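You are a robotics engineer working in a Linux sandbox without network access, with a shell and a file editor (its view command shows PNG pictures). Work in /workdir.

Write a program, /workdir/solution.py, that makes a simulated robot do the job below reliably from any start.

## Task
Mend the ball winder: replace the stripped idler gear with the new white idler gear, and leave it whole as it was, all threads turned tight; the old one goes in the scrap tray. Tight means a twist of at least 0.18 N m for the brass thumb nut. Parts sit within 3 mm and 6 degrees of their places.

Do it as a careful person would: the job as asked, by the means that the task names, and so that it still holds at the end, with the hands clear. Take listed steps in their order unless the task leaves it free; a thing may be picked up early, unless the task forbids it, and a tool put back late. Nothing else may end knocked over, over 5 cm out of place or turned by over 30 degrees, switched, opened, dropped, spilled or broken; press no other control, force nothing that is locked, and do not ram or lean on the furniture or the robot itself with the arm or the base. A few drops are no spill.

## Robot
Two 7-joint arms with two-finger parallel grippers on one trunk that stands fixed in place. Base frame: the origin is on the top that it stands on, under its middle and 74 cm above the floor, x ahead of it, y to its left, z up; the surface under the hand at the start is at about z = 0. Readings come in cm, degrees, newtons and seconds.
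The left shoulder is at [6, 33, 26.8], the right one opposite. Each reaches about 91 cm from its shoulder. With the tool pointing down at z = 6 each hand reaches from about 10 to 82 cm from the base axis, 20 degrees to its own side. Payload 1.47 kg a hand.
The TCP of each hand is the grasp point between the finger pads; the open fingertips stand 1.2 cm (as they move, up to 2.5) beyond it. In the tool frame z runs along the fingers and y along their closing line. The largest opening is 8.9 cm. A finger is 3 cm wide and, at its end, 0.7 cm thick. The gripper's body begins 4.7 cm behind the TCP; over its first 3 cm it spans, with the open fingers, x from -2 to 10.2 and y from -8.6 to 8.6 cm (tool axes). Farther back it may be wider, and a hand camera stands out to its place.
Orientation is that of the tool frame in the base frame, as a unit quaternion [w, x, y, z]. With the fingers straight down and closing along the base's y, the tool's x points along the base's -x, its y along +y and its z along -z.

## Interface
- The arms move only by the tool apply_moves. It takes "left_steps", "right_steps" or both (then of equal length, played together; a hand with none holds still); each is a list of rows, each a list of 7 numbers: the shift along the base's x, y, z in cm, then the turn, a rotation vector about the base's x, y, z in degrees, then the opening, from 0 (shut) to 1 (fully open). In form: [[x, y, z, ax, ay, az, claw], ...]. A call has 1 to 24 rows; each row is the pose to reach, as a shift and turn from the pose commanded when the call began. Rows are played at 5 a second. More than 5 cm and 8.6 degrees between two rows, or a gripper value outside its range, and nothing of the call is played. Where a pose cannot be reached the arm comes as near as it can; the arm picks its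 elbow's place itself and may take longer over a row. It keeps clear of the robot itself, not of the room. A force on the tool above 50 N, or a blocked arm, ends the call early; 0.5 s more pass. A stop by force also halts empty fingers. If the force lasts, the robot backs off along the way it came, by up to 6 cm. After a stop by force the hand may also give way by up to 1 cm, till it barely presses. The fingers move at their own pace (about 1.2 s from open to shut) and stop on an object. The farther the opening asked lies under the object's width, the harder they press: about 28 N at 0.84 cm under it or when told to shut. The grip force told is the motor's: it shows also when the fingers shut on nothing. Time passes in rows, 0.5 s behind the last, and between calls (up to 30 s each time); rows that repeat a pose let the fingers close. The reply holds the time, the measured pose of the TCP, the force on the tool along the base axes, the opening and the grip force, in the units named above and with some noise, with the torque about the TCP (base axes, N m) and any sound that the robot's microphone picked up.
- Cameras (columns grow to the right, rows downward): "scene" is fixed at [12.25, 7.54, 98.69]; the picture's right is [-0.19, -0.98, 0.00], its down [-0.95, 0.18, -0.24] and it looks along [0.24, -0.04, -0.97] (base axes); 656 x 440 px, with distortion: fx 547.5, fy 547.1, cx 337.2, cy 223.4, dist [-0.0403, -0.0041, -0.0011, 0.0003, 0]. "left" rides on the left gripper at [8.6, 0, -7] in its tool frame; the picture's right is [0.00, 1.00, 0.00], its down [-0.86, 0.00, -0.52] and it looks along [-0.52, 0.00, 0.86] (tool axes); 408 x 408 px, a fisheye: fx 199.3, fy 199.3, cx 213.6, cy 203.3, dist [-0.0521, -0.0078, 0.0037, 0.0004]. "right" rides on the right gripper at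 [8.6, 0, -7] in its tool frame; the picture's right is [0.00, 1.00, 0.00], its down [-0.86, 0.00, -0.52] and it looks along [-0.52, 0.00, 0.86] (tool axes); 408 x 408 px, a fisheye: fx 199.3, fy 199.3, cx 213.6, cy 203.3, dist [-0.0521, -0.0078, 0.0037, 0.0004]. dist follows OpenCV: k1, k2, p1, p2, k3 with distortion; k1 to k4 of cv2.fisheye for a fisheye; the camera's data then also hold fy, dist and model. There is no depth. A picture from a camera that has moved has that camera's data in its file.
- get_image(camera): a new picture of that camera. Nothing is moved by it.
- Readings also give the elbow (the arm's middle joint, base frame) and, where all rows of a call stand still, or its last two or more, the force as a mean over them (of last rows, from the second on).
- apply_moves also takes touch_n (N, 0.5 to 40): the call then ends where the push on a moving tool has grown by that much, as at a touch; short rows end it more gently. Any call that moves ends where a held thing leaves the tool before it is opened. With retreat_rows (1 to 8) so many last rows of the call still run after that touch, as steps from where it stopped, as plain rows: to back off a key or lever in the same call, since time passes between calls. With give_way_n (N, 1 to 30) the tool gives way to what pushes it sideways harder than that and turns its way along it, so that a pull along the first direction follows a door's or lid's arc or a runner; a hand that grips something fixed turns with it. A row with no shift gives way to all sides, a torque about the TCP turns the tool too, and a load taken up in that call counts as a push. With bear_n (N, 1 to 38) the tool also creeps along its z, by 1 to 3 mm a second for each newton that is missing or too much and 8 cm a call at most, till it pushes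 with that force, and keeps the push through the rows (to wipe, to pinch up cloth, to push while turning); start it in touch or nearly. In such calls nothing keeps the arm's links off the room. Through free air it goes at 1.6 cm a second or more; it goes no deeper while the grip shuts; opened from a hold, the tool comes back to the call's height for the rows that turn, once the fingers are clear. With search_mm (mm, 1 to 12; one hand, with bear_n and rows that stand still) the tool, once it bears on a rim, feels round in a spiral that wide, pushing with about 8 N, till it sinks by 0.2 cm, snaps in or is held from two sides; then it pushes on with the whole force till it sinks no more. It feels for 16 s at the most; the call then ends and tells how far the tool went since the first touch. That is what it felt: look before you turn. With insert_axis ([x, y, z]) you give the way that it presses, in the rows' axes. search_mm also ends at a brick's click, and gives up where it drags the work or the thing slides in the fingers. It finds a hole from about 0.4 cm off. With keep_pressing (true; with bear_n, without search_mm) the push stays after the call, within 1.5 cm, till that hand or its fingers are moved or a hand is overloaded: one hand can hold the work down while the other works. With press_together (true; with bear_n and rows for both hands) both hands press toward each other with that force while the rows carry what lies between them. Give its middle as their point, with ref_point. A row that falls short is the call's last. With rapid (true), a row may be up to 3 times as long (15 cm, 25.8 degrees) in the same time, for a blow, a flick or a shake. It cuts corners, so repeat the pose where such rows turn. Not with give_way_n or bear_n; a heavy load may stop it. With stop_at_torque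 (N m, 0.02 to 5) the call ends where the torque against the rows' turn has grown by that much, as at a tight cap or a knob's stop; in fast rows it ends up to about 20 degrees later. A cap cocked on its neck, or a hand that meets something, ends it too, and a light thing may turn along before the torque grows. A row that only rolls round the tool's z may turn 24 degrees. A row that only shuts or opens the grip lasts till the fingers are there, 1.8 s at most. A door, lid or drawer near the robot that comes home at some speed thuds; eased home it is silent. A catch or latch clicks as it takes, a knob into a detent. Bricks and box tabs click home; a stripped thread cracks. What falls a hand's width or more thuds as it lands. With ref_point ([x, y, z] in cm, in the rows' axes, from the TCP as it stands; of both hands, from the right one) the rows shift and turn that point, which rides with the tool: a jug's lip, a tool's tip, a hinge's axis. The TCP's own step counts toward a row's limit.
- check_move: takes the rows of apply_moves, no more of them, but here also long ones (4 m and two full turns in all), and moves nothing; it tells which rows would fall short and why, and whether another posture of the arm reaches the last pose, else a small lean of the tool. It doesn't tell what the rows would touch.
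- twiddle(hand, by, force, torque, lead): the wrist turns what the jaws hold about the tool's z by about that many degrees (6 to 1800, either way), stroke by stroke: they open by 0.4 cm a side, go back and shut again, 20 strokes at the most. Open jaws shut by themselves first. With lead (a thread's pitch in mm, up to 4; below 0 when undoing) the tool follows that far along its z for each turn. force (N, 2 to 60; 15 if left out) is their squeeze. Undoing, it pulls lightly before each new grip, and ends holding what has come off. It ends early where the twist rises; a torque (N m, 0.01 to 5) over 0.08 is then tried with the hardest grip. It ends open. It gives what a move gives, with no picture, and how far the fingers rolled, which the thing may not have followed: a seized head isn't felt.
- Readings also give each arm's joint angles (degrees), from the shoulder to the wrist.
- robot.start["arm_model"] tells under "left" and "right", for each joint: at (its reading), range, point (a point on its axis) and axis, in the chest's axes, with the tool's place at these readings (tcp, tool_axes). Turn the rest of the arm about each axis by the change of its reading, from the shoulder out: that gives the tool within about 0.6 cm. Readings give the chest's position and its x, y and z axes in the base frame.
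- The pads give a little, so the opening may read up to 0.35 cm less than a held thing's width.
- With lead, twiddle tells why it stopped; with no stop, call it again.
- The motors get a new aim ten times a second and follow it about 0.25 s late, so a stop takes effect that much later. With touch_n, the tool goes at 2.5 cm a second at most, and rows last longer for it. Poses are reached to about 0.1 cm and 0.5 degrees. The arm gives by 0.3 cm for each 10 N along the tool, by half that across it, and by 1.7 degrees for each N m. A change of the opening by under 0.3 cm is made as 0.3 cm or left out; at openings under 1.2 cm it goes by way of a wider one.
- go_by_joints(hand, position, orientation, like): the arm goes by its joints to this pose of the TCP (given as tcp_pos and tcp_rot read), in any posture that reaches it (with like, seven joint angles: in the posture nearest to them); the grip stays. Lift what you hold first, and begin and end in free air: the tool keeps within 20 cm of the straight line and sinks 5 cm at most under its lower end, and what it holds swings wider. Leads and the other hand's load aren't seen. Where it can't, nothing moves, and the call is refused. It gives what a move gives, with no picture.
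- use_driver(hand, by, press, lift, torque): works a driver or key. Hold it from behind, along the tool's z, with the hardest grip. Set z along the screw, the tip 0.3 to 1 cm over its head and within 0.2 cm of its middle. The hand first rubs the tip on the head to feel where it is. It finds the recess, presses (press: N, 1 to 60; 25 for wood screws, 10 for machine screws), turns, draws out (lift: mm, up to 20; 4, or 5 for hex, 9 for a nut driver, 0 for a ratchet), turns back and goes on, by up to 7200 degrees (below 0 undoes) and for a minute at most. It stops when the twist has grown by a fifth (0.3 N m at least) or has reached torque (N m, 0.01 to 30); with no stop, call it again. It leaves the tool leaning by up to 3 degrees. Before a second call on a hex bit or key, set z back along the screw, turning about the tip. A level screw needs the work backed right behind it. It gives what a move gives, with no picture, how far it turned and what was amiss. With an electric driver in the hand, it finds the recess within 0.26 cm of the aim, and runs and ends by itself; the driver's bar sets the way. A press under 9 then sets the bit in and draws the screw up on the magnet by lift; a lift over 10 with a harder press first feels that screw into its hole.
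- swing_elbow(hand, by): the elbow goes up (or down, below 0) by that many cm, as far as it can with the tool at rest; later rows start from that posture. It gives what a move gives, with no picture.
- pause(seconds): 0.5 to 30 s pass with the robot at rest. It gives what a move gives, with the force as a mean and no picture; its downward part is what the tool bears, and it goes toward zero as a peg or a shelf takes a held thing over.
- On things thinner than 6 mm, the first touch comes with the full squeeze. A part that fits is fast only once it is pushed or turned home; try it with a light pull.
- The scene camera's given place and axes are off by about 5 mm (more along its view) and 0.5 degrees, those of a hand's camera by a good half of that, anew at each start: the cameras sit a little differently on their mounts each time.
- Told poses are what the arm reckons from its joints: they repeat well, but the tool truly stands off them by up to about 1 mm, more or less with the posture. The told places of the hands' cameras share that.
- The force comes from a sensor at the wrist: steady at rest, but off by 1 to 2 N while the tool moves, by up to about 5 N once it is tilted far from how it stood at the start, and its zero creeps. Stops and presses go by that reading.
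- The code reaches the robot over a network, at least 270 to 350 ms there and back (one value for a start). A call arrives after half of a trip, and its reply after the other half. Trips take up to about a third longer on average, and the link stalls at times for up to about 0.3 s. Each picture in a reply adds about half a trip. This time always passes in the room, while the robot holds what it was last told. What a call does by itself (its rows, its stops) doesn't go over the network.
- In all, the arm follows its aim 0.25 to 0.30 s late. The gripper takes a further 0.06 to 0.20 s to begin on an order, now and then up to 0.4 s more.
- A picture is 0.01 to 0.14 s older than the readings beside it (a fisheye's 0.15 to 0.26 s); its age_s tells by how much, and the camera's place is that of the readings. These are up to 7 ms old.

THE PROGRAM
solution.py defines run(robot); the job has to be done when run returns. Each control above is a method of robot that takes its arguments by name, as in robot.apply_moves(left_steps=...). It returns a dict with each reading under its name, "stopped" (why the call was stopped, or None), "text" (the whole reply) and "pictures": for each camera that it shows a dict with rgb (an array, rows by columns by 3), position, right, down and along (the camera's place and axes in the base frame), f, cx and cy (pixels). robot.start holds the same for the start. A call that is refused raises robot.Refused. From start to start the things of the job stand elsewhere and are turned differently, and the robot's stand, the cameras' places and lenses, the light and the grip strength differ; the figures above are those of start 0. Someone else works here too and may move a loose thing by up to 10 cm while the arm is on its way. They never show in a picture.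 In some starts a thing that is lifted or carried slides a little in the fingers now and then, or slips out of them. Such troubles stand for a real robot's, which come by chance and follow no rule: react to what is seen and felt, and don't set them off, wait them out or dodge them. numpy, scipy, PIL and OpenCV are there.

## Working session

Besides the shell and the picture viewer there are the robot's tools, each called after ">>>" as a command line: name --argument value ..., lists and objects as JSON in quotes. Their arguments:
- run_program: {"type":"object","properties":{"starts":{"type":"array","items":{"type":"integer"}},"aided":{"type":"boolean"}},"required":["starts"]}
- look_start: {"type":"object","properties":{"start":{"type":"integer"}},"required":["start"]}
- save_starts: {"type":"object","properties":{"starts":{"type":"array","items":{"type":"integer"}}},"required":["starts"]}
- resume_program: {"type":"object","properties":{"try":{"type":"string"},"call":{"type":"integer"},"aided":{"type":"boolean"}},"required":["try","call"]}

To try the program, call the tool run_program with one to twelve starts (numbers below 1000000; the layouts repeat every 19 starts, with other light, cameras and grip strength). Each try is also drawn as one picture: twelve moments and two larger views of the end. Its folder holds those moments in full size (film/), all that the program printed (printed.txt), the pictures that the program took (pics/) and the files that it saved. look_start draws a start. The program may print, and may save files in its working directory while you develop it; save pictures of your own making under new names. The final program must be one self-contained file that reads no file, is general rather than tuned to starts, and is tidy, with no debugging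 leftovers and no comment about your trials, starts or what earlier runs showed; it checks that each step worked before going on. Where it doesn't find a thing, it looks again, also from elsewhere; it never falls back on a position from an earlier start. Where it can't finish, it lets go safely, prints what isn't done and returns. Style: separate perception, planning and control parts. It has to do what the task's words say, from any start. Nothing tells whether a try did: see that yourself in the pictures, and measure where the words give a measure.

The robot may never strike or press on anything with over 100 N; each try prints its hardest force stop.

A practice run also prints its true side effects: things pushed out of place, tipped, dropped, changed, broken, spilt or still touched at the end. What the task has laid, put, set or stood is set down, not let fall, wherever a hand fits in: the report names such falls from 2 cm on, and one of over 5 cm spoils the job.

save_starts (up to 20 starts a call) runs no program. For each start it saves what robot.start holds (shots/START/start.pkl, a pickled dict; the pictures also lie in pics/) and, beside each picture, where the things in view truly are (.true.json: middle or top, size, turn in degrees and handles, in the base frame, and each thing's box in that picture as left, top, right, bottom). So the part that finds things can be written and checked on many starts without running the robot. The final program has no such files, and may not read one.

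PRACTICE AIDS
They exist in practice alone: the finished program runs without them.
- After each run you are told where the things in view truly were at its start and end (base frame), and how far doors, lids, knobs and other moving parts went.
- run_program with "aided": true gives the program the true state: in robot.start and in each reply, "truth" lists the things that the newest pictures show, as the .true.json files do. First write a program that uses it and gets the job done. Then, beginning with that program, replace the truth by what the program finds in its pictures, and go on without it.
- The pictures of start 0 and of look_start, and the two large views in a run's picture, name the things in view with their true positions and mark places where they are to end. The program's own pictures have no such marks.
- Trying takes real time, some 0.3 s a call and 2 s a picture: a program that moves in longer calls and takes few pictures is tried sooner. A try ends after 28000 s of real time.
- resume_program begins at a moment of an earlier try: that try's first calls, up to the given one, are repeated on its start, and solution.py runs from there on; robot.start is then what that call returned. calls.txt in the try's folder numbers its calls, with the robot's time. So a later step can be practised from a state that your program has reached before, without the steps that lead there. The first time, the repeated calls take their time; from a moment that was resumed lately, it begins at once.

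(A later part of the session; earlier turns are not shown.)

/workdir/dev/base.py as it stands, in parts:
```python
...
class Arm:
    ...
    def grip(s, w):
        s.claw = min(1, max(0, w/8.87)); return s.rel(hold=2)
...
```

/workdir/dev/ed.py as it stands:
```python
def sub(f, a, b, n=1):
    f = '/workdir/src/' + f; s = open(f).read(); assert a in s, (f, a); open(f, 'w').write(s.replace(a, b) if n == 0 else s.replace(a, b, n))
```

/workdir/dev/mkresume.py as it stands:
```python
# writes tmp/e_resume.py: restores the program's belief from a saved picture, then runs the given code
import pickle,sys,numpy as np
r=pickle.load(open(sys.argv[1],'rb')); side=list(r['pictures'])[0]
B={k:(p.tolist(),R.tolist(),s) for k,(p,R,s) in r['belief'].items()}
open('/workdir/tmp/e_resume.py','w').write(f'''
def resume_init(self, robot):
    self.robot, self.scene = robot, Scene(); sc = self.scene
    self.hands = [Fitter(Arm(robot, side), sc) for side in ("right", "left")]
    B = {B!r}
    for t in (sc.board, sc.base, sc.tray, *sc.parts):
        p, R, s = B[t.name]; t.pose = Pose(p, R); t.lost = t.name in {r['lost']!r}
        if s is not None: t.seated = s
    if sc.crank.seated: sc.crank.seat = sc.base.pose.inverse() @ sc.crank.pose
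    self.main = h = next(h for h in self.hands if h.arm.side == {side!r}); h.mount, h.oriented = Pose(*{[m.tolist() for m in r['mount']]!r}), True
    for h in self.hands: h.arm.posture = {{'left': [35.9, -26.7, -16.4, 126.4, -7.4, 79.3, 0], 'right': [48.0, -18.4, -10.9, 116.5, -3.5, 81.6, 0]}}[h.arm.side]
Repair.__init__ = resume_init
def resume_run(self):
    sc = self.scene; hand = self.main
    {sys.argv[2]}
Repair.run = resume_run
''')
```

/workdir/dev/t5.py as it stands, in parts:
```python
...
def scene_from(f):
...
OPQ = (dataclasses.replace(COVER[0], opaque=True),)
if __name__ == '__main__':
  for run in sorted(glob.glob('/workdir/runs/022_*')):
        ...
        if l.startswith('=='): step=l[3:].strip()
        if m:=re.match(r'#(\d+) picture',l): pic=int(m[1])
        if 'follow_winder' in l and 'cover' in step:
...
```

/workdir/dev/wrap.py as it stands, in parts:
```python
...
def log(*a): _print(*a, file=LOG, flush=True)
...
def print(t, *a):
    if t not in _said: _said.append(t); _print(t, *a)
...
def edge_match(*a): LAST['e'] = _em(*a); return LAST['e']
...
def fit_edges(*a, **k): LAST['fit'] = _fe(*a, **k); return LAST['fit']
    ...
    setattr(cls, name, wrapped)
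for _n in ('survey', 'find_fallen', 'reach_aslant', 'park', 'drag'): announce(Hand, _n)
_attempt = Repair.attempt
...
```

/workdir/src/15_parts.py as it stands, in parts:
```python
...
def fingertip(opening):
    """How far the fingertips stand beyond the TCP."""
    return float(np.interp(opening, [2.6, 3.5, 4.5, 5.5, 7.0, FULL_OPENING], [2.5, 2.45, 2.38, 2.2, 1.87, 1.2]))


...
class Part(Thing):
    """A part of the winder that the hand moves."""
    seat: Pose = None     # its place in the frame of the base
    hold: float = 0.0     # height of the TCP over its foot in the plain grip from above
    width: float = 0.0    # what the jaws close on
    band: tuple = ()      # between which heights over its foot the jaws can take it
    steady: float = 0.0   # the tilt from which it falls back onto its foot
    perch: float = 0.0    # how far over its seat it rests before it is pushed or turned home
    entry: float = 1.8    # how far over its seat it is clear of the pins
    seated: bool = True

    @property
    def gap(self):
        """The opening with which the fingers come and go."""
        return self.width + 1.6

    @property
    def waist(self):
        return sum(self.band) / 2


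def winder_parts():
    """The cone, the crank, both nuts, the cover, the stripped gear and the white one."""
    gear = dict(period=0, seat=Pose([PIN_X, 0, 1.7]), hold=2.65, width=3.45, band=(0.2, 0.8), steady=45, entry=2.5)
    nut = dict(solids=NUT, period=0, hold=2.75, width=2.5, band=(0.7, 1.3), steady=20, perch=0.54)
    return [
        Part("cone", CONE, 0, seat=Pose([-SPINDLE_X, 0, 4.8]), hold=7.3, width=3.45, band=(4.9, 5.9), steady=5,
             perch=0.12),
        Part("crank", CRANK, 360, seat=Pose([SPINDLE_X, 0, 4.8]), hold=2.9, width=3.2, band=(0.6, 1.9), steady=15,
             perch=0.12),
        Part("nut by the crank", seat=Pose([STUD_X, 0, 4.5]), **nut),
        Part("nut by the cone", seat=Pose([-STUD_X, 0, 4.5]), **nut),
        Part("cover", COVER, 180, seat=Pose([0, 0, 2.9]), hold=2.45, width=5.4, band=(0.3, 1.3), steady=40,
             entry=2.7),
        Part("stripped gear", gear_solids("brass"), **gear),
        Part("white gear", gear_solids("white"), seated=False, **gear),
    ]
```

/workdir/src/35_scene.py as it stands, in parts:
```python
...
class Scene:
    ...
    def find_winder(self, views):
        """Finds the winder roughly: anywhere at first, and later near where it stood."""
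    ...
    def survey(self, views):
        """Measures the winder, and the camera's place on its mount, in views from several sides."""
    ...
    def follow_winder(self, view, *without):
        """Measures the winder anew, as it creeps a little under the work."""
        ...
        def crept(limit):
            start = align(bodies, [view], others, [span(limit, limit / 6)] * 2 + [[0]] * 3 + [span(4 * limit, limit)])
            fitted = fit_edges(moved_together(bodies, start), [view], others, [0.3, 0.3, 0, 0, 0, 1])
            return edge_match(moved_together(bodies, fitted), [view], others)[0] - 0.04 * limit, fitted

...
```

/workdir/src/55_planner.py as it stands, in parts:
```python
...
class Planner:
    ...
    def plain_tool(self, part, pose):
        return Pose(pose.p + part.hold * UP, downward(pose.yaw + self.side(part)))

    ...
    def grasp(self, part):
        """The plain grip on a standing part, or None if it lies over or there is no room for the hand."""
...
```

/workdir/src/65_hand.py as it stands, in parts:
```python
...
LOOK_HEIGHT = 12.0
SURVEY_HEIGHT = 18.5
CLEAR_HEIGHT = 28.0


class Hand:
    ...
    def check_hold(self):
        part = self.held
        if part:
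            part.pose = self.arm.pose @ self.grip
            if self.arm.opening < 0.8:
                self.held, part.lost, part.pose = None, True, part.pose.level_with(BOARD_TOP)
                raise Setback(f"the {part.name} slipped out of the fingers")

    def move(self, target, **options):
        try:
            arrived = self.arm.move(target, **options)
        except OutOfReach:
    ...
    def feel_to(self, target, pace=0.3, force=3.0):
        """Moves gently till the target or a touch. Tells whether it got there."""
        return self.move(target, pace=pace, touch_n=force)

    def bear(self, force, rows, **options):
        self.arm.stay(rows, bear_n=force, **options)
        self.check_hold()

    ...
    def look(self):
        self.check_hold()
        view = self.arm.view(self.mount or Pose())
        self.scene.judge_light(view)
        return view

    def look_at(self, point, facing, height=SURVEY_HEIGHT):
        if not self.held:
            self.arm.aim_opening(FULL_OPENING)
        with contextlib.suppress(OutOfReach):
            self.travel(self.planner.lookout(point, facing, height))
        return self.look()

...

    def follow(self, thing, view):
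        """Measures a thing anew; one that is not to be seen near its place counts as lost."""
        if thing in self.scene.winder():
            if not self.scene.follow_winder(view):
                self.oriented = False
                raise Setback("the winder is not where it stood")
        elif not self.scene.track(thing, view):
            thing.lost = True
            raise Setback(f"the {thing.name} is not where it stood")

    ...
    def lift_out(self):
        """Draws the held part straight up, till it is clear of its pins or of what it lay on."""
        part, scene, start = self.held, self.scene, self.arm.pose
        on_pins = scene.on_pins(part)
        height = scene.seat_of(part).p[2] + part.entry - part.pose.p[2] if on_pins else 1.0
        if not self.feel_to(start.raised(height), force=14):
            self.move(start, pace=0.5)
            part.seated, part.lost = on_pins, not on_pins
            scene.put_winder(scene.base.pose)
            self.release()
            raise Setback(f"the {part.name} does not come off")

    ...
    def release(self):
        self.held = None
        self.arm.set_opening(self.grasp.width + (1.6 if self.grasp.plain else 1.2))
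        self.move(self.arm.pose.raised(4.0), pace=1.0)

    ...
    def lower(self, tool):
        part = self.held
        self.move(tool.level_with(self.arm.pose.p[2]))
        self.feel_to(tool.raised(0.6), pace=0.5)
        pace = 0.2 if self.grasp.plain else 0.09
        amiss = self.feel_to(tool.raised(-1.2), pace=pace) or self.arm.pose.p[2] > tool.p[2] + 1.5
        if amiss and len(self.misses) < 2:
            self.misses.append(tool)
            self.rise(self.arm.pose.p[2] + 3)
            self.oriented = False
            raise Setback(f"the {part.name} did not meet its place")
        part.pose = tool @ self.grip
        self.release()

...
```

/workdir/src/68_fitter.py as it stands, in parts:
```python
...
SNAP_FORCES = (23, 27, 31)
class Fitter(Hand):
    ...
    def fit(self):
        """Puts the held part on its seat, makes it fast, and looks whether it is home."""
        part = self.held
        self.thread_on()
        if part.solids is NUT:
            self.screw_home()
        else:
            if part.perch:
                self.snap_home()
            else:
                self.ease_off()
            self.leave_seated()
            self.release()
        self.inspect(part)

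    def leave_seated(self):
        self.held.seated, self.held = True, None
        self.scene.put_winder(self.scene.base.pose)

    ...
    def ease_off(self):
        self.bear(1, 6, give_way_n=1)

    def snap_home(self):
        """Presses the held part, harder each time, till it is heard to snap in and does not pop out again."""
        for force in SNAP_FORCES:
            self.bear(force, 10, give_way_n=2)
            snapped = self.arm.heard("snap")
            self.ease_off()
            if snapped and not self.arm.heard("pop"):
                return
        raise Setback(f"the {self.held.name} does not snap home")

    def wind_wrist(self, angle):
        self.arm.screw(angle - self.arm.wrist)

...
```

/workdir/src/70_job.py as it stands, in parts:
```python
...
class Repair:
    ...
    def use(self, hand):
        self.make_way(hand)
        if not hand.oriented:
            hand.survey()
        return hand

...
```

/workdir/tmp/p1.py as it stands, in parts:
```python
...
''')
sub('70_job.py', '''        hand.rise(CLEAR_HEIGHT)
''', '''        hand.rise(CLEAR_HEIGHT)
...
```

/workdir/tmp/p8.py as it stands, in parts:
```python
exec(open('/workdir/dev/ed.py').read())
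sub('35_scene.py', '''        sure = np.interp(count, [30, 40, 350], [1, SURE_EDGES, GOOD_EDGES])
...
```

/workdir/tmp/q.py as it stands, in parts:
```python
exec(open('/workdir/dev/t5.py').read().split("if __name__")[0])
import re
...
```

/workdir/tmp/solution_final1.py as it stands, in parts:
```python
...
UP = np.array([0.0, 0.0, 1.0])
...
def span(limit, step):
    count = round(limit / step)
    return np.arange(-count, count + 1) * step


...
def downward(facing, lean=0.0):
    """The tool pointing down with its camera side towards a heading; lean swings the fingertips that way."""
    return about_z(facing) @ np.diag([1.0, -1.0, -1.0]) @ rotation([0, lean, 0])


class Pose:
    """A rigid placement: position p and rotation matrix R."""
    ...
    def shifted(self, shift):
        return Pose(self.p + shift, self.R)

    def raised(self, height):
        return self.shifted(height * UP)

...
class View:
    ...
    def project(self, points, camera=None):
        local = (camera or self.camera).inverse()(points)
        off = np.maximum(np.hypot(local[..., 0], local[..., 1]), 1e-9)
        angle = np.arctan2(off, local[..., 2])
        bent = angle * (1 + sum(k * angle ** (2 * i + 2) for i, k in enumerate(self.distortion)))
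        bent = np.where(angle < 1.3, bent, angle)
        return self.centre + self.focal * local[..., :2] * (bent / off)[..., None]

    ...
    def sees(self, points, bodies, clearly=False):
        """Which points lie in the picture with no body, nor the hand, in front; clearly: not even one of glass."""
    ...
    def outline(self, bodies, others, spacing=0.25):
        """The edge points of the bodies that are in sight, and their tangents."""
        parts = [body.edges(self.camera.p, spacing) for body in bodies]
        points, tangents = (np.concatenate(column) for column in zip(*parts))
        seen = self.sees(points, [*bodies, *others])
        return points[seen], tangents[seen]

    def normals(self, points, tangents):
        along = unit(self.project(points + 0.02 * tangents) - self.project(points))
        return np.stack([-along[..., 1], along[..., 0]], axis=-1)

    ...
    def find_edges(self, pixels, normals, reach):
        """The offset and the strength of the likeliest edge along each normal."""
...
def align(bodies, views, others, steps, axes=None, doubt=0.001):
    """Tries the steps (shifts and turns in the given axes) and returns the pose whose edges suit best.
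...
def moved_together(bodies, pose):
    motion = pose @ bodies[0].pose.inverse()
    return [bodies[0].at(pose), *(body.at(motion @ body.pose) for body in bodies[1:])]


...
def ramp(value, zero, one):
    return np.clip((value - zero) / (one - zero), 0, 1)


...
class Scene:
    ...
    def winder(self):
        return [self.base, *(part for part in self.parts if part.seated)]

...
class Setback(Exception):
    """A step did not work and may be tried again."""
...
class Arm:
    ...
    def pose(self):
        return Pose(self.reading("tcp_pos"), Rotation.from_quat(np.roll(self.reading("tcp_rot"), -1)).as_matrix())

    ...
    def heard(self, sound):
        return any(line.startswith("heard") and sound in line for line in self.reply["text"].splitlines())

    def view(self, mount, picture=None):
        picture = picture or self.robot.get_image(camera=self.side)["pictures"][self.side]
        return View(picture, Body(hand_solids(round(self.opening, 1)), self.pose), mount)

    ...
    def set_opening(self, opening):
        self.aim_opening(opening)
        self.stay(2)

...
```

```bash
cd /workdir && grep -B3 -A3 "heard: pop" runs/026_start47/log.txt | tail -7 | cut -c1-200; for d in runs/033_start*; do echo -n "$d "; grep -E "(follow_winder|survey) winder" $d/log.txt | sed -E 's/.*e=([0-9.]+)\/.*/\1/' | sed 's/^0//' | tr '\n' ' ' | cut -c1-170; echo; done; grep -n "follow_winder" src/*.py
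```

```text
#417 r t=817 4 [0. 0. 0. 0. 0. 0. 0.]  p=[ 30.46 -28.69   8.78] f=-1.4 tl=0.2 F=[ 0.2 -1.1 -0.2] T=0.01 o=3.19 j7=8 
#418 r t=819 6 [0. 0. 0. 0. 0. 0. 0.] {'bear_n': 5, 'give_way_n': 1} p=[ 30.43 -28.71   8.77] f=-1.4 tl=0.3 F=[-0.5 -1.1  6.5] T=0.01 o=3.19 j7=8 
#419 r t=822 10 [0. 0. 0. 0. 0. 0. 0.] {'bear_n': 20, 'give_way_n': 2} p=[ 30.39 -28.67   8.65] f=-1.4 tl=0.6 F=[-1.  -3.2 20.7] T=0.00 o=3.19 j7=8 heard: snap
#420 r t=824 4 [0. 0. 0. 0. 0. 0. 0.] {'bear_n': 1} p=[ 30.24 -28.67   8.63] f=-1.3 tl=0.7 F=[5.9 1.3 2.7] T=0.02 o=3.19 j7=8 heard: pop
#421 r t=826 2 [0.   0.   0.   0.   0.   0.   0.54]  p=[ 30.24 -28.68   8.62] f=-1.3 tl=0.7 F=[ 0.9 -1.2 -0.6] T=0.01 o=4.81 j7=8 heard: snap
#422 r t=828 4 [0.   0.   4.   0.   0.   0.   0.54]  p=[ 29.91 -28.79  12.4 ] f=-1.3 tl=0.2 F=[ 1.  -1.4 -0.2] T=0.00 o=4.81 j7=7 
#423 picture
runs/033_start64 .82 .93 .83 .73 .75 .79 .76 .81 .77 .71 .66 .81 .73 .78 .77 .75 .60 .61 .69 .82 .65 .71 .71 .78 .77 .77 .77 .76 .75 .70 .93 

runs/033_start65 .74 .85 .83 .58 .63 .66 .66 .65 .67 .62 .57 .75 .65 .75 .70 .65 .38 .47 .33 .49 .34 .48 .31 .47 .33 .45 .34 .45 .31 .47 .32 .48 .32 .49 .33 .47 .32 .43 .34 .45 

runs/033_start66 .87 .90 .87 .76 .78 .85 .76 .81 .78 .77 .70 .82 .73 .79 .77 .77 .70 .68 .76 .74 .79 .74 .76 .70 .84 .79 .77 .78 .83 .85 .90 

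runs/033_start67 .90 .93 .87 .74 .78 .92 .85 .78 .79 .78 .74 .83 .73 .79 .77 .79 .73 .71 .77 .83 .81 .83 .83 .80 .79 .85 .84 .85 .79 .83 .89 .87 .92 

runs/033_start68 .82 .91 .80 .72 .76 .77 .77 .81 .77 .72 .68 .79 .73 .76 .77 .77 .55 .58 .66 .84 .62 .76 .78 .76 .76 .83 .83 .74 .79 .75 .92 

runs/033_start69 .89 .91 .87 .77 .79 .88 .86 .82 .79 .82 .70 .83 .76 .78 .82 .80 .71 .76 .80 .76 .77 .75 .80 .77 .86 .80 .80 .75 .87 .90 .92 

runs/033_start70 .89 .88 .89 .76 .80 .75 .74 .77 .90 .85 .81 .77 .82 .74 .82 .73 .80 .79 .80 .80 .78 .78 .80 .80 .78 .76 .77 .84 .86 .84 .79 .87 .85 .93 

runs/033_start71 .86 .88 .84 .72 .71 .86 .77 .79 .72 .75 .64 .82 .71 .78 .75 .78 .71 .70 .70 .69 .73 .69 .71 .71 .80 .74 .73 .70 .83 .82 .88 

runs/033_start72 .83 .87 .82 .69 .72 .81 .71 .77 .71 .74 .60 .79 .66 .75 .73 .72 .64 .64 .72 .67 .71 .66 .74 .74 .79 .73 .73 .71 .83 .87 .91 

runs/033_start73 .78 .90 .83 .89 .82 .90 .83 .91 .84 .92 .84 .92 .81 .91 .83 .90 .83 .92 .81 .91 .83 .91 .84 .92 .83 

runs/033_start74 .80 .91 .84 .71 .74 .77 .73 .79 .77 .72 .64 .80 .75 .79 .76 .77 .55 .66 .71 .79 .61 .75 .76 .74 .74 .78 .79 .76 .76 .71 .93 

runs/033_start75 .76 .86 .81 .66 .72 .77 .73 .82 .77 .68 .56 .78 .73 .74 .73 .76 .54 .62 .62 .82 .82 .74 .75 .76 .78 .72 .77 .69 .81 .79 .86 

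src/35_scene.py:127:    def follow_winder(self, view, *without):
src/65_hand.py:141:            if not self.scene.follow_winder(view):
src/65_hand.py:201:        return self.scene.follow_winder(self.look()) if part.seated else self.scene.confirm(part, self.look())
src/68_fitter.py:52:            if self.scene.follow_winder(view, part) and self.scene.sits_home(part, view):
src/68_fitter.py:82:                if not self.scene.follow_winder(view) and not near:
```

```bash
cd /workdir && cat > tmp/p.py <<'EOF'
exec(open('/workdir/dev/ed.py').read())
# the winder in several views
sub('35_scene.py', 'def follow_winder(self, view, *without):', 'def follow_winder(self, views, *without):')
sub('35_scene.py', '''            start = align(bodies, [view], others, [span(limit, limit / 6)] * 2 + [[0]] * 3 + [span(4 * limit, limit)])
            fitted = fit_edges(moved_together(bodies, start), [view], others, [0.3, 0.3, 0, 0, 0, 1])
            return edge_match(moved_together(bodies, fitted), [view], others)[0] - 0.04 * limit, fitted''',
'''            start = align(bodies, views, others, [span(limit, limit / 6)] * 2 + [[0]] * 3 + [span(4 * limit, limit)])
            fitted = fit_edges(moved_together(bodies, start), views, others, [0.3, 0.3, 0, 0, 0, 1])
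            return edge_match(moved_together(bodies, fitted), views, others)[0] - 0.04 * limit, fitted''')
sub('65_hand.py', 'if not self.scene.follow_winder(view):', 'if not self.scene.follow_winder([view]):')
sub('65_hand.py', 'self.scene.follow_winder(self.look()) if', 'self.scene.follow_winder([self.look()]) if')
sub('68_fitter.py', 'self.scene.follow_winder(view, part)', 'self.scene.follow_winder([view], part)')
sub('68_fitter.py', '''not self.scene.follow_winder(view) and not near:
                    self.survey()''', '''not self.scene.follow_winder([view]) and not near:
                    self.orient()''')
sub('65_hand.py', '''    def follow(self, thing, view):''', '''    def look_past_cover(self):
        """Measures the winder from either side of it, as the cover in the hand may hide it from above."""
        scene, base = self.scene, self.scene.base.pose
        facing = self.planner.plain_tool(scene.cover, base).facing
        views = [self.look_at(base([0, aside, 0]), facing, LOOK_HEIGHT) for aside in (-11, 11)]
        if not scene.follow_winder(views):
            scene.find_winder(views)
            raise Setback("the winder is not where it stood")
        self.oriented = True

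    def orient(self):
        if self.held is self.scene.cover:
            self.look_past_cover()
        else:
            self.survey()

    def follow(self, thing, view):''')
sub('70_job.py', '''        if not hand.oriented:
            hand.survey()''', '''        if not hand.oriented:
            hand.orient()''')
# slow pull
sub('65_hand.py', 'self.feel_to(start.raised(height), force=14)', 'self.feel_to(start.raised(height), pace=0.1 if on_pins else 0.3, force=20)')
# a part that turns in the fingers
sub('65_hand.py', '''                raise Setback(f"the {part.name} slipped out of the fingers")
''', '''                raise Setback(f"the {part.name} slipped out of the fingers")
            if self.grasp.plain and self.arm.opening < self.grasp.width - 0.7:
                self.grasp.plain, self.grip = False, self.grip.shifted(SAG * UP)
                raise Setback(f"the {part.name} hangs askew in the fingers")
''')
sub('65_hand.py', '''CLEAR_HEIGHT = 28.0
''', '''CLEAR_HEIGHT = 28.0
SAG = 2.5  # how much lower a part may hang once it has slid to a thinner place
''')
sub('65_hand.py', '''        pace = 0.2 if self.grasp.plain else 0.09
        amiss = self.feel_to(tool.raised(-1.2), pace=pace) or''', '''        pace, depth = (0.2, 1.2) if self.grasp.plain else (0.09, 1.2 + SAG)
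        amiss = self.feel_to(tool.raised(-depth), pace=pace) or''')
# pressing on top
sub('68_fitter.py', '''            if part.perch:
                self.snap_home()
            else:
                self.ease_off()
            self.leave_seated()
            self.release()
''', '''            self.ease_off()
            self.leave_seated()
            self.release()
            if part.button:
                self.snap_home(part)
''')
s = open('/workdir/src/68_fitter.py').read()
a, b = s.index('    def snap_home(self):'), s.index('    def wind_wrist')
s = s[:a] + '''    def snaps_under(self, force):
        """Presses so hard and eases off. Tells whether something snapped in and did not pop out again."""
        self.bear(force, 10, give_way_n=2)
        snapped = self.arm.heard("snap")
        self.ease_off()
        return snapped and not self.arm.heard("pop")

    def snap_home(self, part):
        """Presses on the part with the tips of the shut fingers, harder each time, till it snaps in."""
        touch = Pose(part.pose.p + (part.button + fingertip(0)) * UP, downward(self.arm.pose.facing))
        self.move(touch.raised(1.2))
        self.arm.set_opening(0)
        self.feel_to(touch.raised(-0.6), pace=0.16)
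        snapped = any(map(self.snaps_under, SNAP_FORCES))
        self.move(touch.raised(1.2), pace=0.4)
        self.arm.set_opening(part.gap)
        if not snapped:
            raise Setback(f"the {part.name} does not snap home")

''' + s[b:]
open('/workdir/src/68_fitter.py','w').write(s)
sub('15_parts.py', '''    entry: float = 1.8 ''', '''    button: float = 0.0   # the height over its foot at which it is pressed, if it snaps on
    entry: float = 1.8 ''')
sub('15_parts.py', '''steady=5,
             perch=0.12),''', '''steady=5,
             perch=0.12, button=8.7),''')
sub('15_parts.py', '''steady=15,
             perch=0.12),''', '''steady=15,
             perch=0.12, button=2.32),''')
EOF
python3 tmp/p.py; awk 'length>120 {print FILENAME": "FNR": "length}' src/*.py
sed -i "s/for _n in ('survey', 'find_fallen', 'reach_aslant', 'park', 'drag')/for _n in ('survey', 'find_fallen', 'reach_aslant', 'park', 'drag', 'look_past_cover')/" dev/wrap.py
grep -n "^#26[2-5] " runs/033_start65/log.txt | cut -c1-150; sed -n 263,266p runs/033_start65/calls.txt
python3 dev/mkresume.py runs/033_start65/p0265.pkl 'hand.arm.claw = 0; hand.take_hold(sc.cover, Grasp(hand.arm.pose, 5.4, 7.0)); [self.attempt(*s) for s in self.steps()[-6:]]; [self.attempt("clear", self.clear, h) for h in self.hands]' && dev/build.sh tmp/e_resume.py
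```

```text
374:#262 l t=483 4 [0. 0. 1. 0. 0. 0. 0.] {'touch_n': 14} p=[46.64 13.89  4.29] f=-90.6 tl=0.2 F=[ 0.4 -0.6 -1.7] T=-0.02 o=5.4 j7=-58 
375:#263 l t=485 5 [0.   0.   6.35 0.   0.   0.   0.  ]  p=[46.55 13.87 10.69] f=-90.6 tl=0.2 F=[ 0.1 -0.3 -1.2] T=-0.02 o=5.4 j7=-63 
376:#264 l t=487 4 [-11.02  -1.99  -0.05  -0.    -0.     0.3    0.  ]  p=[35.59 11.89 10.64] f=-90.2 tl=0.3 F=[ 0.2 -0.4 -1.2] T=-0.02 o=5.4 j7=-59 
377:#265 picture
263 485.1 s apply_moves
264 486.8 s apply_moves
265 487.1 s get_image
266 489.9 s apply_moves
2359 solution.py
```

>>> resume_program --try "033_start65" --call 265

```text
start 65: the program ran to its end; ended at 1045 s after 254 calls; force stops 0; side effects: none; picture: runs/038_start65/film.png
truly, at the start (base frame, cm): drive gear middle [35.5, 16.2, 4.2], turned -90.0 degrees; cone pinion middle [35.5, 7.8, 4.2], turned -90.0 degrees; white idler gear middle [37.7, -8.0, 2.0], turned 141.0 degrees; gear cover middle [35.5, 12.0, 4.6], turned -90.0 degrees; brass thumb nut middle [35.5, 22.2, 6.2], turned -90.0 degrees; brass thumb nut middle [35.5, 1.8, 6.2], turned -90.0 degrees; winder crank middle [34.1, 16.2, 8.1], turned -90.0 degrees; winding cone middle [35.5, 7.8, 10.1], turned -90.0 degrees; stripped idler gear middle [35.5, 11.0, 3.7], turned -90.0 degrees; scrap tray top [44.5, -18.0, 1.3], turned -90.0 degrees; ball winder base middle [35.5, 12.0, 4.0], turned -90.0 degrees; brown project board middle [38.5, 12.0, 0.5], turned -90.0 degrees; scrap tray middle [44.5, -18.0, 1.9], turned -90.0 degrees; winder leaflet middle [67.5, 12.0, 13.3], turned -90.0 degrees
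truly, at the end (base frame, cm): drive gear middle [35.4, 16.1, 4.2], turned -90.0 degrees; cone pinion middle [35.3, 7.7, 4.2], turned -90.0 degrees; white idler gear middle [35.3, 11.0, 3.7], turned 140.0 degrees; gear cover middle [35.3, 11.9, 4.6], turned -90.0 degrees; brass thumb nut middle [35.4, 22.1, 6.2], turned 104.0 degrees; brass thumb nut middle [35.3, 1.7, 6.2], turned 61.0 degrees; winder crank middle [35.4, 14.7, 8.1], turned -2.0 degrees; winding cone middle [35.3, 7.7, 10.1], turned -92.0 degrees; stripped idler gear middle [44.4, -17.8, 2.4], turned -89.0 degrees; scrap tray top [44.5, -18.0, 1.3], turned -90.0 degrees; yellow jumper middle [36.2, 73.6, 2.8], its own corners (two of the hem, then the upper outer ends) [[45.9, 72.3, 1.0], [27.7, 64.6, 0.8], [31.6, 72.0, 0.8], [35.7, 79.0, 0.9]], the middle of its top edge [37.7, 66.8, 0.6], 20% lying open; canvas basket middle [36.0, 73.4, 3.5], turned -90.0 degrees
time 1045.3 calls 254
```

```bash
cd /workdir && sed -n 1,32p runs/038_start65/log.txt | grep -v settle | cut -c1-215; grep -E "follow_winder|sits_home" runs/038_start65/log.txt | cut -c1-120; sed -n '/fitting the crank/,$p' runs/038_start65/log.txt | grep -B8 -A5 "bear_n': 23" | cut -c1-215
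```

```text
== fitting the cover
#1 l t=488 1 [-0.06 -0.01  0.02 -0.24 -0.24 -0.19  0.  ]  p=[35.56 11.87 10.69] f=-90.2 tl=0.2 F=[ 0.5 -0.3 -1.4] T=-0.02 o=5.4 j7=-60 
#2 picture
   pose_in_hand cover -> moved [ 0.03  0.03 -0.05] [-0.04  0.    0.02] [35.56 11.85  8.24]  e=0.76/342 cpu=0.1
   follow_winder winder -> False [35.52 11.83  0.9 ]  e=0.35/711 cpu=0.3
  > look_past_cover left []
#3 l t=491 4 [10.96 -0.14  1.31  0.    0.16 -0.32  0.  ]  p=[46.49 11.82 11.9 ] f=-90.6 tl=0.0 F=[ 0.2 -0.5 -1.4] T=-0.01 o=5.4 j7=-60 
#4 picture
#5 l t=493 1 [0.   0.   1.42 0.   0.   0.   0.  ]  p=[46.47 11.73 13.36] f=-90.6 tl=0.2 F=[ 0.5 -0.4 -1.3] T=-0.01 o=5.4 j7=-61 
#6 l t=495 8 [-21.95   0.19  -0.04   0.     0.16   0.17   0.  ]  p=[24.57 11.97 13.32] f=-90.7 tl=0.3 F=[ 0.8  0.  -0.9] T=-0.01 o=5.4 j7=-58 
#7 picture
   follow_winder winder -> True [35.47 11.89  0.9 ]  e=0.73/1336 cpu=0.5
#8 l t=498 4 [10.9  -0.07 -0.02  0.37 -0.16  0.26  0.  ]  p=[35.47 11.9  13.3 ] f=-90.2 tl=0.0 F=[ 0.2 -0.7 -0.7] T=-0.02 o=5.4 j7=-61 
#9 l t=499 2 [-0.    0.   -2.61  0.13 -0.08 -0.31  0.  ]  p=[35.44 11.85 10.79] f=-90.8 tl=0.6 F=[ 0.2 -0.4 -1. ] T=-0.01 o=5.4 j7=-60 
#10 l t=500 1 [ 0.03  0.05  0.   -0.36  0.24  0.34  0.  ]  p=[35.44 11.86 10.69] f=-90.3 tl=0.3 F=[ 0.3 -0.6 -1.1] T=-0.01 o=5.4 j7=-60 
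#11 l t=502 4 [ 0.03  0.04 -1.74 -0.12 -0.16 -0.15  0.  ] {'touch_n': 3.0} p=[35.48 11.96  8.99] f=-90.2 tl=0.2 F=[ 0.2 -0.3 -0.8] T=-0.02 o=5.4 j7=-59 
#12 picture
   pose_in_hand cover -> moved [ 0.    0.   -0.01] [ 0.04 -0.   -0.1 ] [35.49 11.94  6.53]  e=0.75/342 cpu=0.1
   follow_winder winder -> False [35.47 11.89  0.9 ]  e=0.40/699 cpu=0.3
#13 l t=504 1 [-0.01 -0.06  0.    0.25  0.08 -0.21  0.  ]  p=[35.52 11.9   8.94] f=-90.6 tl=0.2 F=[ 0.4 -0.4 -1.5] T=-0.01 o=5.4 j7=-59 
#14 l t=509 20 [-0.05  0.   -3.13 -0.07 -0.23  0.26  0.  ] {'touch_n': 3.0} p=[35.47 11.92  6.21] f=-90.6 tl=0.2 F=[ 0.3 -0.6 -1.1] T=-0.02 o=5.4 j7=-56 stopped in row 19 (left hand): the force on the tool changed b
#15 l t=510 4 [0. 0. 0. 0. 0. 0. 0.]  p=[35.47 11.92  6.21] f=-90.6 tl=0.2 F=[ 0.2 -0.6 -0.9] T=-0.02 o=5.4 j7=-57 
#16 l t=513 6 [0. 0. 0. 0. 0. 0. 0.] {'bear_n': 5, 'give_way_n': 1} p=[35.44 11.88  6.2 ] f=-90.6 tl=0.1 F=[-0.5  0.3  4.8] T=-0.09 o=5.4 j7=-56 
#17 l t=515 6 [0. 0. 0. 0. 0. 0. 0.] {'bear_n': 1, 'give_way_n': 1} p=[35.4  11.95  6.39] f=-90.6 tl=1.1 F=[2.9 0.2 0.3] T=0.18 o=5.4 j7=-58 
#18 l t=516 2 [0.   0.   0.   0.   0.   0.   0.79]  p=[35.41 11.97  6.29] f=-91.1 tl=1.8 F=[ 0.1 -0.4  0. ] T=-0.02 o=7.05 j7=-60 
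#19 l t=518 4 [0.   0.   4.   0.   0.   0.   0.79]  p=[35.34 11.86 10.24] f=-91.1 tl=1.8 F=[-0.4 -0.4 -0.6] T=-0.02 o=7.05 j7=-63 
#20 picture
   follow_winder winder -> True [35.43 11.86  0.9 ]  e=0.57/738 cpu=0.3
   sits_home cover -> True [35.43 11.86  3.8 ]  e=0.71/344 cpu=0.0 dz=-0.00
== fitting the nut by the crank
#21 l t=521 6 [ 0.27 16.13  1.76  1.78  0.32  0.79  0.46]  p=[35.63 28.12 12.02] f=-90.2 tl=0.2 F=[ 0.1 -0.7 -0.2] T=-0.01 o=4.15 j7=-85 
#22 picture
   follow_winder winder -> False [35.52 11.83  0.9 ]  e=0.35/711 cpu=0.3
   follow_winder winder -> True [35.47 11.89  0.9 ]  e=0.73/1336 cpu=0.5
   follow_winder winder -> False [35.47 11.89  0.9 ]  e=0.40/699 cpu=0.3
   follow_winder winder -> True [35.43 11.86  0.9 ]  e=0.57/738 cpu=0.3
   sits_home cover -> True [35.43 11.86  3.8 ]  e=0.71/344 cpu=0.0 dz=-0.00
   follow_winder winder -> True [35.33 11.86  0.9 ]  e=0.72/311 cpu=0.2
   follow_winder winder -> True [35.42 11.92  0.9 ]  e=0.58/563 cpu=0.3
   follow_winder winder -> True [35.36 11.9   0.9 ]  e=0.64/854 cpu=0.3
   sits_home nut by the crank -> True [35.51 22.1   5.4 ]  e=0.65/74 cpu=0.0 dz=0.04
   follow_winder winder -> True [35.47 11.89  0.9 ]  e=0.63/774 cpu=0.3
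   follow_winder winder -> True [35.46 11.88  0.9 ]  e=0.62/688 cpu=0.3
   follow_winder winder -> True [35.42 11.92  0.9 ]  e=0.65/733 cpu=0.3
   follow_winder winder -> True [35.43 11.9   0.9 ]  e=0.64/691 cpu=0.3
   follow_winder winder -> True [35.48 11.78  0.9 ]  e=0.66/430 cpu=0.3
   sits_home nut by the cone -> True [35.38  1.58  5.4 ]  e=0.89/74 cpu=0.0 dz=0.13
   follow_winder winder -> True [35.27 11.87  0.9 ]  e=0.53/680 cpu=0.3
   follow_winder winder -> True [35.26 11.8   0.9 ]  e=0.55/662 cpu=0.3
   follow_winder winder -> True [35.27 11.85  0.9 ]  e=0.61/830 cpu=0.3
   sits_home crank -> True [35.31 16.05  5.7 ]  e=0.59/120 cpu=0.0 dz=-0.07
   follow_winder winder -> True [35.23 11.81  0.9 ]  e=0.71/351 cpu=0.3
   follow_winder winder -> True [35.43 11.83  0.9 ]  e=0.68/298 cpu=0.3
   follow_winder winder -> True [35.31 11.78  0.9 ]  e=0.83/618 cpu=0.3
   sits_home cone -> True [35.26  7.58  5.7 ]  e=0.84/205 cpu=0.0 dz=0.07
#205 l t=952 4 [0. 0. 0. 0. 0. 0. 0.]  p=[35.4  16.07  9.71] f=-91.7 tl=0.2 F=[-0.2  0.2 -0.1] T=-0.02 o=3.2 j7=-66 
#206 l t=956 16 [0. 0. 0. 0. 0. 0. 0.] {'bear_n': 5, 'give_way_n': 1} p=[35.36 16.18  8.7 ] f=-91.7 tl=0.2 F=[-0.3 -0.5  4.5] T=-0.01 o=3.2 j7=-66 
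#207 l t=958 6 [0. 0. 0. 0. 0. 0. 0.] {'bear_n': 1, 'give_way_n': 1} p=[35.33 16.26  8.7 ] f=-91.7 tl=0.1 F=[ 0.4 -0.2  0.4] T=-0.01 o=3.2 j7=-66 
#208 l t=960 2 [0.   0.   0.   0.   0.   0.   0.54]  p=[35.32 16.25  8.7 ] f=-91.7 tl=0.1 F=[ 0.3 -0.2 -0.2] T=-0.01 o=4.8 j7=-66 
#209 l t=962 4 [0.   0.   4.   0.   0.   0.   0.54]  p=[35.28 16.22 12.72] f=-91.7 tl=0.2 F=[ 0.3 -0.3 -0.5] T=-0.02 o=4.8 j7=-67 
#210 l t=963 1 [ 0.02 -0.22 -1.    0.16  0.16  0.    0.54]  p=[35.31 16.04 11.68] f=-91.6 tl=0.4 F=[ 0.4 -0.1 -0.1] T=-0.01 o=4.8 j7=-66 
#211 l t=965 2 [0. 0. 0. 0. 0. 0. 0.]  p=[35.31 16.04 11.7 ] f=-91.6 tl=0.2 F=[ 0.4 -0.1 -0.2] T=-0.01 o=0.0 j7=-66 
#212 l t=968 12 [-0.01 -0.04 -1.78 -0.16 -0.16 -0.08  0.  ] {'touch_n': 3.0} p=[35.4  15.99 10.65] f=-91.6 tl=0.2 F=[ 0.  -0.1  0.2] T=-0.02 o=0.0 j7=-66 stopped in row 9 (left hand): the force on the tool changed b
#213 l t=971 10 [0. 0. 0. 0. 0. 0. 0.] {'bear_n': 23, 'give_way_n': 2} p=[35.39 16.01 10.51] f=-91.8 tl=0.1 F=[-0.9  0.1 22.2] T=-0.08 o=0.0 j7=-66 heard: snap
#214 l t=973 6 [0. 0. 0. 0. 0. 0. 0.] {'bear_n': 1, 'give_way_n': 1} p=[35.   16.19 10.52] f=-91.8 tl=0.6 F=[ 1.5 -1.4  2.4] T=0.00 o=0.0 j7=-66 
#215 l t=975 4 [ 0.3  -0.19  1.2  -0.09 -0.57  0.08  0.  ]  p=[35.29 16.05 11.63] f=-91.8 tl=0.2 F=[ 0.4 -0.2 -0.2] T=-0.02 o=0.0 j7=-66 
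#216 l t=977 2 [0.   0.   0.   0.   0.   0.   0.54]  p=[35.29 16.05 11.61] f=-91.8 tl=0.3 F=[ 0.3 -0.2 -0.2] T=-0.02 o=4.75 j7=-66 
#217 picture
   follow_winder winder -> True [35.27 11.85  0.9 ]  e=0.61/830 cpu=0.3
--
#237 l t=1009 4 [0. 0. 0. 0. 0. 0. 0.]  p=[35.32  7.61 13.16] f=-91.1 tl=0.5 F=[ 0.2 -0.3 -0.2] T=-0.01 o=3.45 j7=-54 
#238 l t=1011 6 [0. 0. 0. 0. 0. 0. 0.] {'bear_n': 5, 'give_way_n': 1} p=[35.34  7.58 13.15] f=-91.1 tl=0.5 F=[-0.4 -0.1  3.7] T=-0.01 o=3.45 j7=-54 
#239 l t=1013 6 [0. 0. 0. 0. 0. 0. 0.] {'bear_n': 1, 'give_way_n': 1} p=[35.29  7.61 13.15] f=-91.1 tl=0.6 F=[ 0.4 -0.7  2.2] T=-0.01 o=3.45 j7=-54 
#240 l t=1014 2 [0.   0.   0.   0.   0.   0.   0.57]  p=[35.31  7.63 13.04] f=-91.1 tl=0.6 F=[ 0.4 -0.3 -0.3] T=-0.01 o=5.0 j7=-54 
#241 l t=1016 4 [0.   0.   4.   0.   0.   0.   0.57]  p=[35.26  7.61 17.12] f=-91.1 tl=0.5 F=[ 0.4 -0.4 -0.3] T=-0.02 o=5.0 j7=-55 
#242 l t=1017 1 [ 0.09  0.02  0.98  0.16 -0.49 -0.    0.57]  p=[35.35  7.64 18.06] f=-91.1 tl=0.5 F=[ 0.2 -0.5 -0.5] T=-0.01 o=5.0 j7=-55 
#243 l t=1019 2 [0. 0. 0. 0. 0. 0. 0.]  p=[35.34  7.62 18.08] f=-91.1 tl=0.5 F=[ 0.2 -0.6 -0.5] T=-0.01 o=0.0 j7=-55 
#244 l t=1022 12 [ 0.01  0.01 -1.78 -0.33 -0.32 -0.    0.  ] {'touch_n': 3.0} p=[35.38  7.62 16.92] f=-91.1 tl=0.0 F=[ 0.4 -0.2  0.2] T=-0.01 o=0.0 j7=-55 stopped in row 10 (left hand): the force on the tool changed
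#245 l t=1025 10 [0. 0. 0. 0. 0. 0. 0.] {'bear_n': 23, 'give_way_n': 2} p=[35.54  7.48 16.81] f=-91.1 tl=0.6 F=[-3.   0.6 24. ] T=-0.01 o=0.0 j7=-54 heard: snap
#246 l t=1027 6 [0. 0. 0. 0. 0. 0. 0.] {'bear_n': 1, 'give_way_n': 1} p=[35.2   7.72 16.83] f=-91.3 tl=1.2 F=[ 1.5 -1.5  2. ] T=-0.01 o=0.0 j7=-54 
#247 l t=1029 4 [ 0.15 -0.09  1.27 -1.14 -0.47  0.16  0.  ]  p=[35.3   7.66 17.97] f=-91.3 tl=0.3 F=[ 0.5 -0.1 -0.6] T=-0.02 o=0.0 j7=-55 
#248 l t=1031 2 [0.   0.   0.   0.   0.   0.   0.57]  p=[35.3   7.65 17.95] f=-91.3 tl=0.3 F=[ 0.5 -0.1 -0.6] T=-0.02 o=5.05 j7=-55 
#249 picture
   follow_winder winder -> True [35.31 11.78  0.9 ]  e=0.83/618 cpu=0.3
```

```bash
cd /workdir && cat > dev/t15.py <<'EOF'
exec(open('/workdir/dev/t5.py').read().split("if __name__")[0])
def split(bodies, view, others):
    points, tangents = view.outline(bodies, others)
    offsets, strengths = view.find_edges(view.project(points), view.normals(points, tangents), 2.5)
    h = ramp(np.abs(offsets), 1.5, 0.8) * ramp(strengths, 3, 7); c = view.sees(points, [*bodies, *others], clearly=True)
    return h[c].sum(), c.sum(), h[~c].sum(), (~c).sum()
rows=[]
for run in ['038_start65','033_start65','033_start75','033_start74','033_start72','033_start67','026_start41','026_start46']:
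    step=''; pic=None; L=open(f'/workdir/runs/{run}/log.txt').read().split('\n')
    for i,l in enumerate(L):
        if l.startswith('=='): step=l[3:].strip()
        if m:=re.match(r'#(\d+) picture',l): pic=int(m[1])
        if 'follow_winder winder -> True' in l:
            sc,v,r = scene_from(f'/workdir/runs/{run}/p{pic:04d}.pkl')
            if not sc.cover.seated: continue
            if sc.crank.seated: pass
            wo=[p for p in sc.parts if 'sits_home '+p.name in L[i+1]]
            bodies=[t.body for t in sc.winder() if t not in wo]; others=sc.bodies(*(t for t in sc.winder() if t not in wo))
            def fitted(shift):
                B=moved_together(bodies,bodies[0].pose.shifted(np.array(shift,float)))
                p=align(B,[v],others,[span(.3,.05)]*2+[[0]]*3+[span(1.2,.3)]); p=fit_edges(moved_together(B,p),[v],others,[.3,.3,0,0,0,1])
                return split(moved_together(B,p),v,others)
            rows.append((run,step[:22],pic,fitted([0,0,0]),fitted([0,2.5,0]),fitted([2.5,0,0])))
pickle.dump(rows,open('/workdir/tmp/rows.pkl','wb'))
for g in (0.72,0.55,0.4):
    S=np.array([[(a+c)/(b+g*d) for a,b,c,d in r[3:]] for r in rows]); print(g,'true min/5%/med',np.percentile(S[:,0],[0,5,50]),'false max/95%/med',np.percentile(S[:,1:],[100,95,50]))
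for r in sorted(rows,key=lambda r:(r[3][0]+r[3][2])/(r[3][1]+.72*r[3][3]))[:8]:
    a,b,c,d=r[3]; print(r[:3],'clear %.2f/%d glass %.2f/%d'%(a/b,b,c/max(d,1),d))
EOF
python3 dev/t15.py
```

```text
0.72 true min/5%/med [0.53 0.6  0.75] false max/95%/med [0.57 0.47 0.33]
0.55 true min/5%/med [0.59 0.67 0.83] false max/95%/med [0.59 0.51 0.36]
0.4 true min/5%/med [0.66 0.73 0.9 ] false max/95%/med [0.62 0.56 0.38]
('038_start65', 'fitting the crank', 199) clear 0.71/323 glass 0.21/334
('038_start65', 'fitting the crank', 202) clear 0.72/323 glass 0.22/331
('033_start75', 'taking off the cover', 197) clear 0.73/423 glass 0.27/555
('038_start65', 'fitting the cover', 20) clear 0.75/277 glass 0.30/461
('033_start65', 'taking off the cover', 196) clear 0.77/435 glass 0.26/559
('038_start65', 'fitting the nut by the', 36) clear 0.56/354 glass 0.44/206
('033_start65', 'taking off the crank', 35) clear 0.69/670 glass 0.26/444
('026_start41', 'taking off the cover', 194) clear 0.74/418 glass 0.31/561
```

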